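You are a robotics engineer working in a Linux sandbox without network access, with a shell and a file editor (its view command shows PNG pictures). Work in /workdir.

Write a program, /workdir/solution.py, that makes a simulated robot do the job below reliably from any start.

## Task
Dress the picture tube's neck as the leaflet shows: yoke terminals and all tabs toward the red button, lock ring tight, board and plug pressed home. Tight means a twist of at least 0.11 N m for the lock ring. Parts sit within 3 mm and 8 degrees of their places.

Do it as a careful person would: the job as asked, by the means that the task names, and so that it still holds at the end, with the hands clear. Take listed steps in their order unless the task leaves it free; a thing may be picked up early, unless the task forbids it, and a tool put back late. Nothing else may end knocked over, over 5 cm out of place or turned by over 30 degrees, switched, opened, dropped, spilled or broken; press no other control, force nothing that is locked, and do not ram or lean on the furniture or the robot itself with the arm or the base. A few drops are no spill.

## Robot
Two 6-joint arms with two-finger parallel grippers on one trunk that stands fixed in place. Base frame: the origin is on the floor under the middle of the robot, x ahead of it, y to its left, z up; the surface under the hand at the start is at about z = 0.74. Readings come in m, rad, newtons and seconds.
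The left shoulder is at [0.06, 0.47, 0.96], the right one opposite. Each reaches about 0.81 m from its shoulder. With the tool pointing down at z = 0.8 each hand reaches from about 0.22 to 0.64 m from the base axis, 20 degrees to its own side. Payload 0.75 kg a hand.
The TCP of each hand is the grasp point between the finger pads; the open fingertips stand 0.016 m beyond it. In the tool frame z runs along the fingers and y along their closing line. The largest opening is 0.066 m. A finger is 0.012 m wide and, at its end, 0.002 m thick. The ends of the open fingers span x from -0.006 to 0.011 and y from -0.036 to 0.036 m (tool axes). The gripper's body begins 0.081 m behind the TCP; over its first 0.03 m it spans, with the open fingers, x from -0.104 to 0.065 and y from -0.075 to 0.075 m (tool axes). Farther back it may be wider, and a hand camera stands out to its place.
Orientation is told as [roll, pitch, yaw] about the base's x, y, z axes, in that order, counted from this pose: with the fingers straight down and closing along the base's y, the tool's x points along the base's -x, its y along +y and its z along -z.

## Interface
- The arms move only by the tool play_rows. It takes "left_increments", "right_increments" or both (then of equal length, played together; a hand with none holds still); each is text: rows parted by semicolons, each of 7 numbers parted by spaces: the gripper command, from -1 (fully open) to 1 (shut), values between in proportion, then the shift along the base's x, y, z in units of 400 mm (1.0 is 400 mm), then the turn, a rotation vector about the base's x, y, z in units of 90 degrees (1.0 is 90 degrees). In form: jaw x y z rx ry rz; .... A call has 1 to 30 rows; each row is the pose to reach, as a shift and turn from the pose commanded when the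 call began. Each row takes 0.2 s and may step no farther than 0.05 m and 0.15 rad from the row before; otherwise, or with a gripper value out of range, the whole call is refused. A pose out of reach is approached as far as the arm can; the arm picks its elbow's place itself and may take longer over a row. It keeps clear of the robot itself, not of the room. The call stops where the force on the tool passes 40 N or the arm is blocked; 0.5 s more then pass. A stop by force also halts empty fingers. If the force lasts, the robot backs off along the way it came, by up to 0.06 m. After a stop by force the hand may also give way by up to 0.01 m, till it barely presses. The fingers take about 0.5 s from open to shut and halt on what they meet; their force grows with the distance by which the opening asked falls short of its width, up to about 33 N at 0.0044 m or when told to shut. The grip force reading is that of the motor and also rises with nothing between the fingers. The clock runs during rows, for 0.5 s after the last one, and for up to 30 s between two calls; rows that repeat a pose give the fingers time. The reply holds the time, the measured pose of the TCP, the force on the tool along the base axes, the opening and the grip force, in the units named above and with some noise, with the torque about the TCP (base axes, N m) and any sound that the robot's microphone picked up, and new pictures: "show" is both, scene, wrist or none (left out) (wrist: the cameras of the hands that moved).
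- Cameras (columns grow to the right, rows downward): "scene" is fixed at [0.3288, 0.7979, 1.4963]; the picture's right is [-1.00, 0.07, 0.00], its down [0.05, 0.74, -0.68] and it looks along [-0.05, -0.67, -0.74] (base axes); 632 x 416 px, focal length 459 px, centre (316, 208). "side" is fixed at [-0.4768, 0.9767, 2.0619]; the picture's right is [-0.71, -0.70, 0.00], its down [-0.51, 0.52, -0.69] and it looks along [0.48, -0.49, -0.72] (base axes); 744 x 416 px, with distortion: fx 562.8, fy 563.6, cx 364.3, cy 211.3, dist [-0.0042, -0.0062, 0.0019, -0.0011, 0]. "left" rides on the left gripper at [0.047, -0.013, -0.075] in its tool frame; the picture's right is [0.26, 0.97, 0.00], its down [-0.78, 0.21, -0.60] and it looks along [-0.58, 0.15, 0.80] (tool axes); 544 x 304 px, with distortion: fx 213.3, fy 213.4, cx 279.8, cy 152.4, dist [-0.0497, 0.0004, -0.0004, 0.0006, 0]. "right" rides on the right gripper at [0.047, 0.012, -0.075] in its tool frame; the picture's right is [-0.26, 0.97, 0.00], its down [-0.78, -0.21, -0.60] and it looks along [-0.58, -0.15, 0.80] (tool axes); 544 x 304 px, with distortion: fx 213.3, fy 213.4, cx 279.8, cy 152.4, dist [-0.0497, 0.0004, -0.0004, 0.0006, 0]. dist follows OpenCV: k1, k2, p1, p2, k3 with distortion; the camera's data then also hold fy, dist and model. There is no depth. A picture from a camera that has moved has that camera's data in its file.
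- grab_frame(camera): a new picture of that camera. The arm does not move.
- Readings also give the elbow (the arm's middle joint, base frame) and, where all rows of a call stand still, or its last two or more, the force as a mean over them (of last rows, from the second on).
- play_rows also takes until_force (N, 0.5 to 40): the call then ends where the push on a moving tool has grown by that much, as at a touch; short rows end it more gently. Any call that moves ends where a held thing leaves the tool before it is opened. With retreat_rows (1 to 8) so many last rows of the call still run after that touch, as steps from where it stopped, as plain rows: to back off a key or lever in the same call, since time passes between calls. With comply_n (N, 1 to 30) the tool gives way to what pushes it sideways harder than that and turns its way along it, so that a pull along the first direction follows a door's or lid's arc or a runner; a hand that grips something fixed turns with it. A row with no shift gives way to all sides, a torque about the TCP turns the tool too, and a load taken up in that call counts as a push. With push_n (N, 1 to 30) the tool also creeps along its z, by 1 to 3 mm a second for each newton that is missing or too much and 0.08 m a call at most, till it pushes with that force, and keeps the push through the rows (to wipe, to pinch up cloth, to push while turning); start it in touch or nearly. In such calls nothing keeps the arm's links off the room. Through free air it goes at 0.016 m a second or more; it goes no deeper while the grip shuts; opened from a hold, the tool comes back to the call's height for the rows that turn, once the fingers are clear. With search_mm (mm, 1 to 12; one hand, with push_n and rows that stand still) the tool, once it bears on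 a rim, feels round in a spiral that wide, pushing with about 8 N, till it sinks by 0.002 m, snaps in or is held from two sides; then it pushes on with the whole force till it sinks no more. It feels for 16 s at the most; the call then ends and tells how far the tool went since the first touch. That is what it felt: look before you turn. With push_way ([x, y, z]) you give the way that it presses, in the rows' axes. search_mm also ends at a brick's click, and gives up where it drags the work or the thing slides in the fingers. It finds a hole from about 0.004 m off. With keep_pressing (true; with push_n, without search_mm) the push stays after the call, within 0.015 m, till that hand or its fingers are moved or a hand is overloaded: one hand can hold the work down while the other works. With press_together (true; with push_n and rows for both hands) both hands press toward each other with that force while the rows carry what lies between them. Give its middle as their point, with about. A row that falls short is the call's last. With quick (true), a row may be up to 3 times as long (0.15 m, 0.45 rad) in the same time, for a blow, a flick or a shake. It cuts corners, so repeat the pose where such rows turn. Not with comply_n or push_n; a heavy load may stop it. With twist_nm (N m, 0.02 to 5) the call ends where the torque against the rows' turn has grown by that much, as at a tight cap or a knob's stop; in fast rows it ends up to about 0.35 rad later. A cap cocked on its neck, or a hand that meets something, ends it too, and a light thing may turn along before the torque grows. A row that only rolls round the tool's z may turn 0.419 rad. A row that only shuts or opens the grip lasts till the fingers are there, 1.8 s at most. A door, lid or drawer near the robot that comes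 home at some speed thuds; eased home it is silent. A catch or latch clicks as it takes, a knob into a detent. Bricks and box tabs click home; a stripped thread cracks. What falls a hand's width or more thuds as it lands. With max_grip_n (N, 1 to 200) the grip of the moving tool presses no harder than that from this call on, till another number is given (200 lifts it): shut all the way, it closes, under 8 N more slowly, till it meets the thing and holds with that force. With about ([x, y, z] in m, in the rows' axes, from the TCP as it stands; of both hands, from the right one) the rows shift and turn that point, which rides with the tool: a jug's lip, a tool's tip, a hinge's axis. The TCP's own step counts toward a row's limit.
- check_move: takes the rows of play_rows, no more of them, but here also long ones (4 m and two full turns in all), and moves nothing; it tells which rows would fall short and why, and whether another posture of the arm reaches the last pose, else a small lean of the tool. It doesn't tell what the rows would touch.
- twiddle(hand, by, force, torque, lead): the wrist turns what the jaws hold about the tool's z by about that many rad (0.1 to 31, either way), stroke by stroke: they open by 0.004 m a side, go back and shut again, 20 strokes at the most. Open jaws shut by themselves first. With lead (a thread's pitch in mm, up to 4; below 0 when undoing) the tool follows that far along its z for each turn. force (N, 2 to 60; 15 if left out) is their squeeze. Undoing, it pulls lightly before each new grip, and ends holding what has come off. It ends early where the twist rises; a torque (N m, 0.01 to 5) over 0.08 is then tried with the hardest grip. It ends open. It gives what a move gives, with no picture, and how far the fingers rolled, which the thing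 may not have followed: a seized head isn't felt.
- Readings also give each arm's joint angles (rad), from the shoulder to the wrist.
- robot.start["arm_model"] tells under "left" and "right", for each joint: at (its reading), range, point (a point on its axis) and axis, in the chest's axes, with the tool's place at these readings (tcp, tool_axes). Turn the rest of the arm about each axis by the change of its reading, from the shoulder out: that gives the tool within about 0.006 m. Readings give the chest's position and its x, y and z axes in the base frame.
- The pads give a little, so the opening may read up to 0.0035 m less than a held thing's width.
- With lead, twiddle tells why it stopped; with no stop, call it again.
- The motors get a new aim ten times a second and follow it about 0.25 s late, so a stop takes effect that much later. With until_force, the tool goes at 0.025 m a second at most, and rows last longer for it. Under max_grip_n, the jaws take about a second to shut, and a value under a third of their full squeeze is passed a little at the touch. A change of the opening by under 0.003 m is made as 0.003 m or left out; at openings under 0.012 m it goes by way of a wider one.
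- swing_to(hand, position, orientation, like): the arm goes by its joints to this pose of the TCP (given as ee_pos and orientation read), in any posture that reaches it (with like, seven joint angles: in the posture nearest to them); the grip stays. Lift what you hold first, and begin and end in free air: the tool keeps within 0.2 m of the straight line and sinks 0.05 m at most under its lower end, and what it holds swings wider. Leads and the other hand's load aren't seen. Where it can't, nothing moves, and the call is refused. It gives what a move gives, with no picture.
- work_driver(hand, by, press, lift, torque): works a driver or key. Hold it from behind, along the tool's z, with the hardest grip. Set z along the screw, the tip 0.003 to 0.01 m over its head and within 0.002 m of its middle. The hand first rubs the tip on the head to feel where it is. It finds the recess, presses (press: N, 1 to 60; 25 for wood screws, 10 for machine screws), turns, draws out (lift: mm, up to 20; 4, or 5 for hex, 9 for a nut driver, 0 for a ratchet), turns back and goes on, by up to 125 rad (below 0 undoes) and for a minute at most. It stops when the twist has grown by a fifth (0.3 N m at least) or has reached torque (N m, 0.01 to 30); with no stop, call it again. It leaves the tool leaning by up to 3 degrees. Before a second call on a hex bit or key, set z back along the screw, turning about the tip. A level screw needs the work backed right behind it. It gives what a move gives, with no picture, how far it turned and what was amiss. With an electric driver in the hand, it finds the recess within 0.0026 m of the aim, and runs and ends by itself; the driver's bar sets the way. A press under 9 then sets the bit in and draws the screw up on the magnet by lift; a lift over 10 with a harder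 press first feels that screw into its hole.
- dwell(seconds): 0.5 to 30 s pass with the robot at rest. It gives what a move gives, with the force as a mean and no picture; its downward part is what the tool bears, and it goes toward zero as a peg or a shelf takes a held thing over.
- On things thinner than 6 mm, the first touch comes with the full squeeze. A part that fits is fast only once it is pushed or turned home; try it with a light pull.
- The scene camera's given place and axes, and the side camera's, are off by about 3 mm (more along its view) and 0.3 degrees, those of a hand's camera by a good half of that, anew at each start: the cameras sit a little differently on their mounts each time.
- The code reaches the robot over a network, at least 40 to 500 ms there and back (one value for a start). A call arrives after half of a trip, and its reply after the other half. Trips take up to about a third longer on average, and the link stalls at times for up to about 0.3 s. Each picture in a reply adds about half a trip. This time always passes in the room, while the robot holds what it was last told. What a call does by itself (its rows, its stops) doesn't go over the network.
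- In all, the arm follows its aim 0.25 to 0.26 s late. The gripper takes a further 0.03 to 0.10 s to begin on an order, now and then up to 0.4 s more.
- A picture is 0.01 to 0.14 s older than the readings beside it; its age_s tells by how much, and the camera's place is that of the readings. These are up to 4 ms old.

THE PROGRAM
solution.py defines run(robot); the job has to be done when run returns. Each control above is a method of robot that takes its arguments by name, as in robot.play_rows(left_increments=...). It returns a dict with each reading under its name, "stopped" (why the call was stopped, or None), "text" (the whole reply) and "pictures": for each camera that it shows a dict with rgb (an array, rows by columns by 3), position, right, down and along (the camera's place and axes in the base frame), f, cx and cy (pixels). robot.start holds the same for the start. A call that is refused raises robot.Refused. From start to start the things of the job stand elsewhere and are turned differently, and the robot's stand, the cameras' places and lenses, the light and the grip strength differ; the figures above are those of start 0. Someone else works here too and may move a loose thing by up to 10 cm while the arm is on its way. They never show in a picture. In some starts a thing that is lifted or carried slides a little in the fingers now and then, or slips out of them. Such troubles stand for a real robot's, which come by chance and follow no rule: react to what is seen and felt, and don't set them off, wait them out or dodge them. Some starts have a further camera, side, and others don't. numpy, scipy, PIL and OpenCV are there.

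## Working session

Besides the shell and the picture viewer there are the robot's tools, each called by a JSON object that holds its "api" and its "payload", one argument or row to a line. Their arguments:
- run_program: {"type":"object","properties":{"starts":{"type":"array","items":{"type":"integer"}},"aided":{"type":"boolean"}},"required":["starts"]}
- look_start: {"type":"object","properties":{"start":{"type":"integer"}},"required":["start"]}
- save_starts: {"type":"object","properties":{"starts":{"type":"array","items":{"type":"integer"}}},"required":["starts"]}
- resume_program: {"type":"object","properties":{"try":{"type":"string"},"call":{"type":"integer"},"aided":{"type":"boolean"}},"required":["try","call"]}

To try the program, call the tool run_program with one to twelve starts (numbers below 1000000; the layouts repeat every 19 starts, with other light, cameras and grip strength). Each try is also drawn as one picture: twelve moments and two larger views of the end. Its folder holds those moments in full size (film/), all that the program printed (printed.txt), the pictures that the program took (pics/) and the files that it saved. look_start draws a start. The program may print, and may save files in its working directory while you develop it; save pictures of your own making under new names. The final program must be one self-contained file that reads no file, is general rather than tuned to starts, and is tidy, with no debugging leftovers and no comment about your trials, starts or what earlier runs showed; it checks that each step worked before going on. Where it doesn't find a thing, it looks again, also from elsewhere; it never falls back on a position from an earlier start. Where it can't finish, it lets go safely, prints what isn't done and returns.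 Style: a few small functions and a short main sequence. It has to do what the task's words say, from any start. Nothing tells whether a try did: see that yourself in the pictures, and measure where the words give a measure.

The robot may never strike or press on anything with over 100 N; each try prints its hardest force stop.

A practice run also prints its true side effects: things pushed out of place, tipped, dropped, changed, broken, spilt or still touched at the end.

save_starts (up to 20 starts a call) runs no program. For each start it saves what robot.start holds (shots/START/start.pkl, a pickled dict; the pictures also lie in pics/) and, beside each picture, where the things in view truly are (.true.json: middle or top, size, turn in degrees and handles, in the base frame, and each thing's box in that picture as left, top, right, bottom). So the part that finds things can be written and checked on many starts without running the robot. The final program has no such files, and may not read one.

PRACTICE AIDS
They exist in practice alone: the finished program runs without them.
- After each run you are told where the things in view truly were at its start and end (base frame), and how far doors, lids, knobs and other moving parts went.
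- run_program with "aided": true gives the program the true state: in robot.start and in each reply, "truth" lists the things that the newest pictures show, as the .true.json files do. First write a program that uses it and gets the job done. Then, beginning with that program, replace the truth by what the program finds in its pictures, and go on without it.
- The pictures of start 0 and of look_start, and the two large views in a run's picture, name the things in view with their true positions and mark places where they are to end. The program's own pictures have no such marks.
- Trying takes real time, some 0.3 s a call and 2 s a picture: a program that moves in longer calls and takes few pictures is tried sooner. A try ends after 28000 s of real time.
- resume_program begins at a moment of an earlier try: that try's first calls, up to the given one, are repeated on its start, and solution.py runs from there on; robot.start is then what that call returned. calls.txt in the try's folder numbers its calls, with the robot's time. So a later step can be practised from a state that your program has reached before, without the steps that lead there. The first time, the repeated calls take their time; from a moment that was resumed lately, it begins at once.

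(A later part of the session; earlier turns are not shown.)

```bash
cd /workdir; ls; wc -l src/*.py; cat tools/build.sh
```

```text
__pycache__
dev
old
pics
runs
shots
solution.py
src
start0
tools
v
   124 src/10_geom.py
   176 src/15_shapes.py
   255 src/20_arm.py
   240 src/30_vision.py
   106 src/40_map.py
   230 src/50_bench.py
   218 src/55_ways.py
   326 src/60_hold.py
   188 src/65_seat.py
   220 src/70_finish.py
  2083 total
#!/bin/bash
# build.sh [extra files]: solution.py = src/*.py + extras
cd /workdir; cat src/*.py "$@" > solution.py; python3 -m py_compile solution.py && wc -l solution.py
```

```bash
cd /workdir; cat src/10_geom.py src/15_shapes.py src/20_arm.py
```

```text
import contextlib
import functools
import itertools
from dataclasses import dataclass, field

import cv2
import numpy as np
from scipy import ndimage
from scipy.spatial import ConvexHull
from scipy.spatial.transform import Rotation

MM = 0.001
DEG = np.pi / 180
X, Y, Z = np.eye(3)
SKEW = np.array([np.cross(np.eye(3), axis).ravel() for axis in (X, Y, Z)])
inverse = np.linalg.inv


class Trouble(Exception):
    """A step did not work out."""


class Lost(Exception):
    """A thing is not to be found, so the job cannot go on."""


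class BadGrip(Trouble):
    """The held part has to be laid down and taken anew."""


# ---------------------------------------------------------------- geometry
# Poses are 4 x 4 matrices. Most helpers also take whole stacks of their arguments.

def length(vector):
    return np.sqrt(np.square(vector).sum(-1))


def unit(vector):
    return vector / (length(vector)[..., None] + 1e-12)


def wrap(angle, period=2 * np.pi):
    return (angle + period / 2) % period - period / 2


def ramp(value, zero, one):
    return np.clip((value - zero) / (one - zero), 0, 1)


def rot(vector):
    """Rotation matrix of a rotation vector."""
    vector = np.asarray(vector, float)
    angle = length(vector)[..., None, None] + 1e-12
    skew = (vector @ SKEW).reshape(*vector.shape, 3) / angle
    return np.eye(3) + np.sin(angle) * skew + (1 - np.cos(angle)) * skew @ skew


def turn(axis, angle):
    return rot(np.multiply.outer(angle, axis))


def frame(origin=(0, 0, 0), axes=np.eye(3)):
    pose = np.zeros(np.broadcast_shapes(np.shape(origin)[:-1], np.shape(axes)[:-2]) + (4, 4))
    pose[..., :3, :3], pose[..., :3, 3], pose[..., 3, 3] = axes, origin, 1
    return pose


def spot(pose):
    return pose[..., :3, 3]


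def upright(origin, yaw=0.0):
    return frame(origin, turn(Z, yaw))


def apply(pose, points):
    return points @ np.swapaxes(pose[..., :3, :3], -1, -2) + spot(pose)[..., None, :]


def shifted(pose, shift):
    return frame(spot(pose) + shift, pose[..., :3, :3])


def nudge(change):
    """The pose given by six numbers: a shift and a rotation vector."""
    return frame(change[..., :3], rot(change[..., 3:6]))


def offset(a, b):
    """The six numbers that lead from pose a to pose b, in a's axes."""
    step = inverse(a) @ b
    turned = Rotation.from_matrix(step[..., :3, :3].reshape(-1, 3, 3)).as_rotvec()
    return np.concatenate([spot(step), turned.reshape(spot(step).shape)], -1)


def gap(a, b):
    """Distance and angle between two poses."""
    step = offset(a, b)
    return length(step[..., :3]), length(step[..., 3:])


def heading(pose):
    return np.arctan2(pose[..., 1, 0], pose[..., 0, 0])


def angle_between(a, b):
    return np.arccos(np.clip((a * b).sum(-1), -1, 1))


def slant(pose):
    """Angle between a pose's z axis and the vertical."""
    return angle_between(pose[..., :3, 2], Z)


def hand_axes(yaw, lean=0.0):
    """Tool axes with the fingers down, then leant so that they point along the yaw."""
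    return turn(Z, yaw) @ turn(Y, np.pi - lean)


def linearise(function, count):
    """Value and derivatives at zero of a function of count numbers."""
    values = function(np.eye(count + 1, count, -1) * 1e-5)
    return values[0], np.moveaxis(values[1:] - values[0], 0, -1) / 1e-5


# ---------------------------------------------------------------- shapes (sizes in millimetres)

class Pipe:
    """An upright cylinder, hollow if it has a bore. Edges are measured only where their rounding is given."""

    def __init__(self, colour, radius, bore, heights, rounding=None):
        self.colour, self.rounding = colour, rounding
        self.radius, self.bore = radius * MM, bore * MM
        self.low, self.high = np.array(heights) * MM
        self.points = np.concatenate([self.circle(self.radius, z, 6 * MM)
                                      for z in np.linspace(self.low, self.high, 2 + int((self.high - self.low) / 0.015))])

    @staticmethod
    def circle(radius, z, spacing):
        angles = np.linspace(0, 2 * np.pi, int(2 * np.pi * radius / spacing) + 4, endpoint=False)
        return np.column_stack([radius * np.cos(angles), radius * np.sin(angles), np.full(len(angles), z)])

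    @staticmethod
    def within(radius, origin, rays):
        a, b = np.square(rays[:, :2]).sum(1) + 1e-12, rays[:, :2] @ origin[:2]
        square = b * b - a * (origin[:2] @ origin[:2] - radius ** 2)
        root = np.where(square > 0, np.sqrt(abs(square)), -np.inf)
        return (-b - root) / a, (-b + root) / a

    def hit(self, origin, rays):
        """How far along each ray the solid begins."""
        ends = np.array([[self.low - origin[2]], [self.high - origin[2]]]) / (rays[:, 2] + 1e-12)
        enter, leave = self.within(self.radius, origin, rays)
        near, far = np.maximum(ends.min(0), enter), np.minimum(ends.max(0), leave)
        if self.bore:
            enter, leave = self.within(self.bore, origin, rays)
            near = np.where((enter < near) & (near < leave), leave, near)
        return np.where((0 < near) & (near < far), near, np.inf)

    def distance(self, points):
        r = length(points[:, :2])
        across = np.maximum(r - self.radius, self.bore - r if self.bore else -1)
        along = np.maximum(self.low - points[:, 2], points[:, 2] - self.high)
        return np.where((across > 0) & (along > 0), np.hypot(across, along), np.maximum(across, along))

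    def edges(self, eye, spacing):
        """Points on the rims and on the outline as seen from eye, each with the edge's direction."""
        for radius, z in itertools.product({self.radius, self.bore} - {0}, (self.low, self.high)):
            points = self.circle(radius, z, spacing)
            yield points, unit(np.cross(Z, points))
        if length(eye[:2]) > self.radius:
            heights = np.arange(self.low + spacing, self.high - spacing, spacing)
            for side in (-1, 1):
                angle = np.arctan2(eye[1], eye[0]) + side * np.arccos(self.radius / length(eye[:2]))
                yield turn(Z, angle)[:, 0] * self.radius + np.outer(heights, Z), np.tile(Z, (len(heights), 1))


class Block:
    """A box, or a tapered one if its far end has other sides."""

    def __init__(self, colour, xs, ys, heights, rounding=None, far=None, spacing=12):
        self.colour, self.rounding = colour, rounding
        self.low, self.high = np.array(sorted(heights)) * MM
        ends = zip(((xs, ys), far or (xs, ys)), heights)
        self.corners = np.array([[[(x, y, z) for y in end[1]] for x in end[0]] for end, z in ends]) * MM
        self.planes = np.unique(ConvexHull(self.corners.reshape(-1, 3)).equations.round(9), axis=0)
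        points = self.corners
        for axis in range(3):
            count = min(2 + int(length(np.diff(self.corners, axis=axis)).max() / MM / spacing), 12)
            points = np.linspace(points.take(0, axis), points.take(1, axis), count, axis=axis)
        points = points.reshape(-1, 3)
        self.points = points[self.distance(points) > -0.1 * MM]

    def hit(self, origin, rays):
        """How far along each ray the solid begins."""
        rate = self.planes[:, :3] @ rays.T + 1e-12
        crossing = -(self.planes @ np.append(origin, 1))[:, None] / rate
        near, far = np.where(rate < 0, crossing, 0).max(0), np.where(rate > 0, crossing, np.inf).min(0)
        return np.where((0 < near) & (near < far), near, np.inf)

    def distance(self, points):
        return (self.planes[:, :3] @ points.T + self.planes[:, 3:]).max(0)

    def edges(self, eye, spacing):
        """Points on the edges, each with the edge's direction."""
        for axis in range(3):
            for a, b in zip(*(self.corners.take(end, axis).reshape(4, 3) for end in (0, 1))):
                points = np.linspace(a, b, 2 + int(length(b - a) / spacing))[1:-1]
                yield points, np.tile(unit(b - a), (len(points), 1))


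class Shape:
    """Solids that belong together. The origin is under the middle; tabs and terminals point along x."""

    def __init__(self, *solids, period=2 * np.pi, level=None):
        self.solids, self.period = solids, period
        self.points = np.concatenate([solid.points for solid in solids])
        self.height = self.points[:, 2].max()
        self.level = self.height if level is None else level * MM
        self.size = length(self.points).max()
        self.radius = length(self.points[:, :2]).max()
        self.colours = sorted({solid.colour for solid in solids} - {"any", "shade"})

    def distance(self, pose, points):
        local = apply(inverse(pose), points)
        return np.min([solid.distance(local) for solid in self.solids], axis=0)


def cast(rays, placed):
    """Depth and colour of what rays from the origin meet first among (shape, pose) pairs."""
    depth, colour = np.full(len(rays), np.inf), np.full(len(rays), "any", "U8")
    for shape, pose in placed:
        origin, local = spot(inverse(pose)), rays @ pose[:3, :3]
        for solid in shape.solids:
            hit = solid.hit(origin, local)
            nearer = hit < depth
            depth[nearer], colour[nearer] = hit[nearer], solid.colour
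    return depth, colour


def plus_minus(*halves):
    return [(-half, half) for half in halves]


def magnet(colour):
    return Shape(Pipe(colour, 23, 15.3, (0, 4), 1.6), Block(colour, (21, 33), (-5, 5), (0.5, 3.1), 1.2))


@functools.cache
def finger_pair(opening, margin):
    inner = opening / 2 - margin
    return Shape(*(Block("any", (-2 - margin, 8 + margin), (side * inner, side * (inner + 2 + 2 * margin)),
                         (16 + margin, -56), far=((-33 - margin, 34 + margin), (side * (inner + 5), side * (inner + 29))),
                         spacing=7) for side in (-1, 1)))


def fingers(opening, margin=0):
    """The fingers in the tool frame."""
    return finger_pair(round(opening / MM), margin)


ROUND = 0.0
SHAPES = {
    "cushion": Shape(Pipe("black", 28, 19.3, (0, 6), 3), period=ROUND),
    "yoke": Shape(Pipe("cream", 15.1, 13, (38, 86), 4), Pipe("cream", 13.5, 11.6, (38, 86), 0),
                  Pipe("shade", 12, 0, (38, 72)), Pipe("cream", 23.1, 0, (33.5, 37.8), 1),
                  Block("cream", (22.2, 32.9), (-10.7, 10.7), (11.3, 29.8), 0.5), Pipe("copper", 29.1, 0, (0, 10), 1),
                  Pipe("copper", 25.5, 0, (0, 21)), Pipe("any", 21.5, 0, (21, 34)), level=45),
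    "red ring": magnet("red"), "blue ring": magnet("blue"), "yellow ring": magnet("yellow"),
    "spacer": Shape(Pipe("grey", 21.2, 15.5, (0, 3), 1.4), period=ROUND),
    "lock ring": Shape(Pipe("white", 21, 15.2, (10.5, 12), 1.4), Pipe("any", 21, 15.2, (0, 10.5)), period=ROUND),
    "board": Shape(Block("green", *plus_minus(23, 23), (13, 14.8), 0.5),
                   Block("dark", *plus_minus(6, 10), (14.8, 24.7), 1.5),
                   Block("any", *plus_minus(8, 10), (0, 13)), period=np.pi, level=15),
    "plug": Shape(Block("orange", *plus_minus(6, 10), (0, 16), 1.2),
                  *(Block("brass", (-1.2, 1.2), (y - 1.2, y + 1.2), (-7.5, 0), 1.2) for y in (-5, 5)),
                  period=np.pi, level=8),
    "holder": Shape(Block("wood", *plus_minus(11, 15), (0, 10), 1), period=np.pi),
    "tube": Shape(Block("wood", *plus_minus(76, 92), (2, 8), 4), Block("felt", *plus_minus(71, 87), (0, 9)),
                  Block("slate", *plus_minus(52, 68), (8, 28), far=plus_minus(65, 82)),
                  Block("slate", *plus_minus(65, 82), (28, 68), far=plus_minus(28, 28)),
                  Block("red", (40, 53), (-7, 7), (50, 59)),
                  Pipe("glass", 30, 0, (68.5, 69.7), 0), Pipe("glass", 15, 0, (69.7, 80)),
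                  Pipe("glass", 11.5, 0, (69.7, 174), 5), Block("dark", *plus_minus(4.9, 7.1), (174, 185), 2), level=10),
}
# In the shadow of the hand the lock ring's top is no lighter than its sides.
HELD_SHAPES = {**SHAPES, "lock ring": Shape(Pipe("pale", 21.3, 15.3, (0, 12), 1.4), period=ROUND)}
SOLDER_PADS = np.array([(x, y, 14.8) for x, y in
                        ((-18, 14.5), (20, 8), (-13, 9.5), (-17, -8.5), (-14.5, 17.5), (21, -10.5))]) * MM
REST = Shape(Block("any", *plus_minus(29, 6.5), (-8, 0)))
PLATFORM = Shape(Block("any", (-300, 195), (-800, 800), (700, 835), spacing=999))
# Placed like the tube: the leaflet, the shelves on the left, and the neighbour's things on the right.
SURROUNDINGS = Shape(Block("any", (128, 335), (-215, 215), (0, 270), far=((320, 335), (-215, 215)), spacing=999),
                     Block("any", (60, 600), (600, 1000), (0, 900), spacing=999),
                     Block("any", (-200, 400), (-1000, -590), (0, 110), spacing=999),
                     Block("any", (190, 400), (-900, -420), (0, 270), spacing=999))
JOB_BOARD = Shape(Block("any", (-200, 330), (-360, 360), (-20, 0), spacing=999))
HAND = Shape(Block("any", (-26, 26), (-79, 79), (-96, -74)), Block("any", (37, 58), (-22, 22), (-88, -66)),
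             Block("any", (-42, 24), (-36, 36), (-135, -82)), Block("any", (-116, -42), (-36, 36), (-138, -94)),
             Pipe("any", 44, 0, (-230, -135)))

# ---------------------------------------------------------------- the arms

JOINTS = [0, 1, 3, 4, 5, 6]
OPEN = 0.066
FINGERTIP = np.array([3, 0, 16]) * MM
# Spread of the reading errors: joint zeros, sag of three joints, base shift, camera mount.
ERROR_SPREAD = np.array([12, 15, 15, 40, 50, 40, 8, 6, 3, 12, 12, 12, 1.5, 1.5, 1.5, 3, 3, 3]) * MM
# Torque (N m) on each joint from the upper arm, the forearm and the hand when they stick out level.
GRAVITY = np.array([[0, 6.9, 0, 0, 0, 0], [0, 4.1, 4.1, 0, 0, 0], [0, 0.8, 0.8, 0, 0.8, 0]])
COMPLIANCE = 0.0027  # rad for each N m
FRICTION = np.array([4, 2, 2, 2.3, 2.5, 6.5]) * MM
NEGLIGIBLE = np.array([0.8, 0.8, 1, 1.5, 1.5, 4]) * MM


def camera_pose(picture):
    axes = np.column_stack([picture["right"], picture["down"], picture["along"]])
    return frame(picture["position"], Rotation.from_matrix(axes).as_matrix())


class Kinematics:
    """Where one arm is at given joint readings, allowing for the errors of those readings."""

    def __init__(self, start, name):
        model = start["arm_model"][name]
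        points = np.array(model["point"])[JOINTS]
        upper = points[2] - points[1]
        self.name, self.side = name, np.sign(model["axis"][0][2])
        self.shoulder = points[1] + start["chest position"]
        self.upper, self.fore, self.hand = length(np.array([upper, points[4] - points[2], model["tcp"] - points[4]]))
        self.crank = np.arctan2(upper @ turn(Z, self.side * model["at"][0])[:, 0], upper[2]) - model["at"][1]
        self.limits = np.array(model["range"])[JOINTS].T
        self.errors = np.zeros(len(ERROR_SPREAD))
        tool = self.forward(np.array(start[name + "_joint angles"])[JOINTS])
        self.mount = inverse(tool) @ camera_pose(start["pictures"][name])

    def links(self, q):
        """Elbow, wrist and tool axes at joint angles q."""
        q = np.moveaxis(q, -1, 0)
        swivel = turn(Z, self.side * q[0])
        elbow = self.shoulder + self.upper * (swivel @ turn(Y, q[1] + self.crank))[..., 2]
        forearm = swivel @ turn(Y, q[1] + q[2])
        axes = forearm @ turn(Z, self.side * q[3]) @ turn(Y, q[4]) @ turn(Z, self.side * q[5])
        return elbow, elbow + self.fore * forearm[..., 2], axes

    def forward(self, q):
        _, wrist, axes = self.links(q)
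        return frame(wrist + self.hand * axes[..., 2], axes)

    def backward(self, pose, roll):
        """Joint angles for a tool pose, with the elbow up and the forearm's roll nearest to the given one."""
        w = np.moveaxis(spot(pose) - self.hand * pose[..., :3, 2] - self.shoulder, -1, 0)
        cosine = (np.square(w).sum(0) - self.upper ** 2 - self.fore ** 2) / (2 * self.upper * self.fore)
        bend, bearing = np.arccos(np.clip(cosine, -1, 1)), np.arctan2(w[1], w[0])
        rise = np.arctan2(np.hypot(w[0], w[1]), w[2]) - np.arctan2(self.fore * np.sin(bend), self.upper + self.fore * cosine)
        m = turn(Y, -rise - bend) @ turn(Z, -bearing) @ pose[..., :3, :3]
        flip = np.where(np.cos(self.side * np.arctan2(m[..., 1, 2], m[..., 0, 2]) - roll) < 0, -1, 1)
        return np.stack([self.side * bearing, rise - self.crank, bend + self.crank,
                         self.side * np.arctan2(flip * m[..., 1, 2], flip * m[..., 0, 2]),
                         flip * np.arccos(np.clip(m[..., 2, 2], -1, 1)),
                         self.side * np.arctan2(flip * m[..., 2, 1], -flip * m[..., 2, 0])], -1)

    def levers(self, q):
        """How far the upper arm, the forearm and the hand stick out, as shares of their lengths."""
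        return np.sin(q @ np.array([[0, 0, 0], [1, 1, 1], [0, 1, 1], [0, 0, 0], [0, 0, 1], [0, 0, 0]]) + self.crank * X)

    def offsets(self, q, errors):
        return errors[..., :6] + (errors[..., 6:9] * self.levers(q)) @ np.eye(6)[[1, 2, 4]]

    def tool_at(self, q, errors=None):
        """Where the tool truly is when the joints read q."""
        errors = self.errors if errors is None else errors
        return shifted(self.forward(q + self.offsets(q, errors)), errors[..., 9:12])

    def camera_at(self, q, errors=None):
        errors = self.errors if errors is None else errors
        return self.tool_at(q, errors) @ self.mount @ nudge(errors[..., 12:])

    def joints_for(self, pose, roll=0.0):
        """The readings at which the tool is truly at the pose."""
        q = self.backward(shifted(pose, -self.errors[9:12]), roll)
        return q - self.offsets(q - self.errors[:6], self.errors)

    def room(self, q):
        """How far (rad) joint angles are from their limits and from a stretched or folded elbow."""
        limits = np.minimum(q - self.limits[0], self.limits[1] - q).min(-1)
        return np.minimum(limits, np.minimum((q[..., 2] - self.crank - 0.16) / 2, 2.85 - q[..., 2]))


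class Arm(Kinematics):
    """One arm in motion. It aims past its goal by the sag and the friction of its joints, and learns both."""

    def __init__(self, robot, name):
        super().__init__(robot.start, name)
        self.robot, self.jaw, self.snapped = robot, -1.0, False
        self.read(robot.start)
        self.aim, self.looks, self.tints = self.q, [], []
        self.lag, self.friction = np.zeros(6), FRICTION.copy()
        self.held, self.grip = None, frame()

    @property
    def pose(self):
        return self.tool_at(self.q)

    @property
    def eye(self):
        """The camera's pose in the tool frame."""
        return self.mount @ nudge(self.errors[12:])

    def read(self, reply):
        self.reply = reply
        self.q = np.array(reply[self.name + "_joint angles"])[JOINTS]
        self.width = reply[self.name + "_gripper_width"]
        self.snapped |= any(word in (reply.get("heard") or "") for word in ("snap", "click"))
        return not reply["stopped"]

    def aims(self, q, way):
        """What to command so that joints which move this way (1, -1, or 0 at rest) come to q."""
        load = self.levers(q) @ GRAVITY
        return q + self.lag - COMPLIANCE * load + way * (self.friction + COMPLIANCE / 2 * abs(load))

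    def pressing(self, q, newtons):
        """What to command so that the fingertips at q press straight down on what is under them."""
        levers = -linearise(lambda step: spot(self.forward(q + step) @ frame(FINGERTIP * Z))[:, 2], 6)[1]
        return self.aims(q, np.clip(levers / 0.05, -1, 1)) + COMPLIANCE * newtons * levers

    def play(self, aims, **options):
        lead_in = np.linspace(self.aim, aims[0], 2 + int(gap(*self.forward(np.array([self.aim, aims[0]])))[1] / 0.145))
        start, poses = self.forward(self.aim), self.forward(np.array([*lead_in[1:-1], *aims]))
        turns = Rotation.from_matrix(poses[:, :3, :3] @ start[:3, :3].T).as_rotvec()
        rows = np.column_stack([np.full(len(poses), self.jaw), (spot(poses) - spot(start)) / 0.4, turns / (np.pi / 2)])
        text = ";".join(" ".join(f"{value:.6f}" for value in row) for row in rows)
        try:
            done = self.read(self.robot.play_rows(**{self.name + "_increments": text}, **options))
        except self.robot.Refused as refusal:
            raise Trouble(f"a move of the {self.name} arm was refused: {refusal}") from None
        self.aim = aims[-1] if done else self.aims(self.q, 0)
        return done

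    def swing(self, q):
        """Go by the joints, through free air. Rows can do that too, but not by way of a straight wrist."""
        aim = self.aims(q, np.sign(q - self.q) * (abs(q - self.q) > 0.02))
        pose = self.forward(aim)
        angles = Rotation.from_matrix(pose[:3, :3] @ hand_axes(0).T).as_euler("xyz")
        try:
            reply = self.robot.swing_to(hand=self.name, position=spot(pose).tolist(), orientation=angles.tolist(),
                                        like=np.insert(aim, 2, 0).tolist())
        except self.robot.Refused:
            path = np.linspace(self.q, q, 3 + int(abs(q - self.q).sum() / 0.07))[1:]
            straight = np.flatnonzero(abs(path[:, 4]) < 0.2)
            if not len(straight) and q[4] * self.q[4] > 0:
                return all(self.follow(part) for part in np.array_split(path, 1 + len(path) // 26))
            stops = [path[i] for i in (straight[0] - 1, straight[-1] + 1) if 0 < i < len(path) - 1] if len(straight) else []
            if not stops:
                raise Trouble(f"the {self.name} arm cannot swing on from here") from None
            return all(self.swing(stop) for stop in stops + [q])
        self.aim = aim
        return self.read(reply)

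    def near(self, goal):
        """The joint readings for a pose close by."""
        return self.q + wrap(self.joints_for(goal, self.q[3]) - self.q)

    def line(self, goal, step):
        """Joint readings along the straight way to a pose."""
        change = offset(self.pose, goal)
        count = min(int(max(length(change[:3]) / step, length(change[3:]) / 0.05)) + 1, 26)
        path = self.joints_for(self.pose @ nudge(np.linspace(change / count, change, count)), self.q[3])
        path += np.round((self.q - path[0]) / (2 * np.pi)) * 2 * np.pi
        if self.room(path).min() < -0.04 or abs(np.diff(path, axis=0, prepend=[self.q])).max() > 0.5:
            raise Trouble(f"the {self.name} arm cannot go straight on from here")
        return path

    def go(self, goal, step=10 * MM, **options):
        """Go straight to a pose."""
        return self.follow(self.line(goal, step), **options)

    def follow(self, path, free=True, **options):
        """Go by way of these joint readings. In free air the joints are then eased, so that they do not creep on."""
        last, way, aims = self.q, np.zeros(6), []
        for q in path:
            moved = abs(q - last) > NEGLIGIBLE
            way, last = np.where(moved, np.sign(q - last), way), np.where(moved, q, last)
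            aims.append(self.aims(last, way))
        if not self.play(aims + aims[-1:] * 2 + [self.aims(last, 0)] * free, **options):
            return False
        if free:
            short = np.clip(last - self.q, -12 * MM, 12 * MM) * abs(way)
            self.lag += 0.5 * short
            self.friction = np.clip(self.friction + 0.15 * short * way, FRICTION - 2 * MM, FRICTION + 5 * MM)
        return True

    def settle(self, goal, within=0.7 * MM):
        """Go to a pose and correct till the readings agree with it, but do not push against what is in the way."""
        learnt, stalls = (self.lag.copy(), self.friction), 0
        for attempt in range(8):
            before, (distance, angle) = self.pose, gap(self.pose, goal)
            if max(distance, angle * 0.06) < within * (1 + attempt / 8):
                return
            stalls += 2 * (not self.go(goal)) + (distance > 2.5 * MM and gap(before, self.pose)[0] < 0.25 * distance)
            if stalls > 1:
                self.lag, self.friction = learnt
                self.ease()
                break
        if gap(self.pose, goal)[0] > within + 3.5 * MM:
            raise Trouble(f"the {self.name} arm does not get to its place")

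    def ease(self):
        """Stop pushing on whatever the hand touches."""
        self.play([self.aims(self.q, 0)] * 2)

    def circling(self, count, radius):
        """Changes of the wrist joints that take the fingers round in small circles, row by row."""
        rows, changes = np.arange(count), np.zeros((count, 6))
        size = radius / self.hand * np.minimum(np.minimum(rows + 1, count - 1 - rows) / 2, 1)
        changes[:, 3] = size * np.sin(rows * np.pi / 3) / np.sin(self.q[4])
        changes[:, 4] = size * np.cos(rows * np.pi / 3)
        return changes

    def wiggle(self, goal, radius):
        """Creep straight to a pose while the wrist goes round in small circles, so that a tight fit finds its way in."""
        for path in np.split(np.linspace(self.q, self.near(goal), 48), 2):
            self.follow(path + self.circling(len(path), radius))

    def roll(self, angle):
        """Turn the last joint to this angle."""
        path = np.linspace(self.q, np.append(self.q[:5], angle), 2 + int(abs(angle - self.q[5]) / 0.13))[1:]
        for part in np.array_split(path, 1 + len(path) // 23):
            self.follow(part)

    def open_to(self, opening, newtons=200):
        self.jaw = float(np.clip(1 - 2 * opening / OPEN, -1, 1))
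        self.play([self.aim] * 3, max_grip_n=newtons)

    def refine(self, given):
        """Sharpen the joint readings with a camera pose, which is free of their steps but has a bias of its own."""
        def tools(bias):
            true = frame(spot(cameras) + bias[:, None, :3], rot(bias[:, None, 3:6]) @ cameras[:, :3, :3])
            return true @ inverse(self.mount @ nudge(bias[:, None, 6:]))

        self.looks.append((self.forward(self.q), given))
        read, cameras = np.array(self.looks).swapaxes(0, 1)
        errors, slopes = linearise(lambda bias: offset(read, tools(bias)) * [5, 5, 5, 1, 1, 1], 12)
        bias = -np.linalg.lstsq(np.vstack([slopes.reshape(-1, 12), 0.7 * np.eye(6, 12)]),
                                np.append(errors, np.zeros(6)), rcond=None)[0]
        self.q = self.q + wrap(self.backward(tools(bias[None])[0, -1], self.q[3]) - self.q)
        self.mount = self.mount @ nudge(bias[6:])

    def look(self):
        """A new picture from the hand's camera, with the fingers marked as hiding what is behind them."""
        picture = self.robot.grab_frame(camera=self.name)["pictures"][self.name]
        self.refine(camera_pose(picture))
        view = View(picture, self)
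        view.hide(fingers(self.width, 2), inverse(self.eye))
        return view
```

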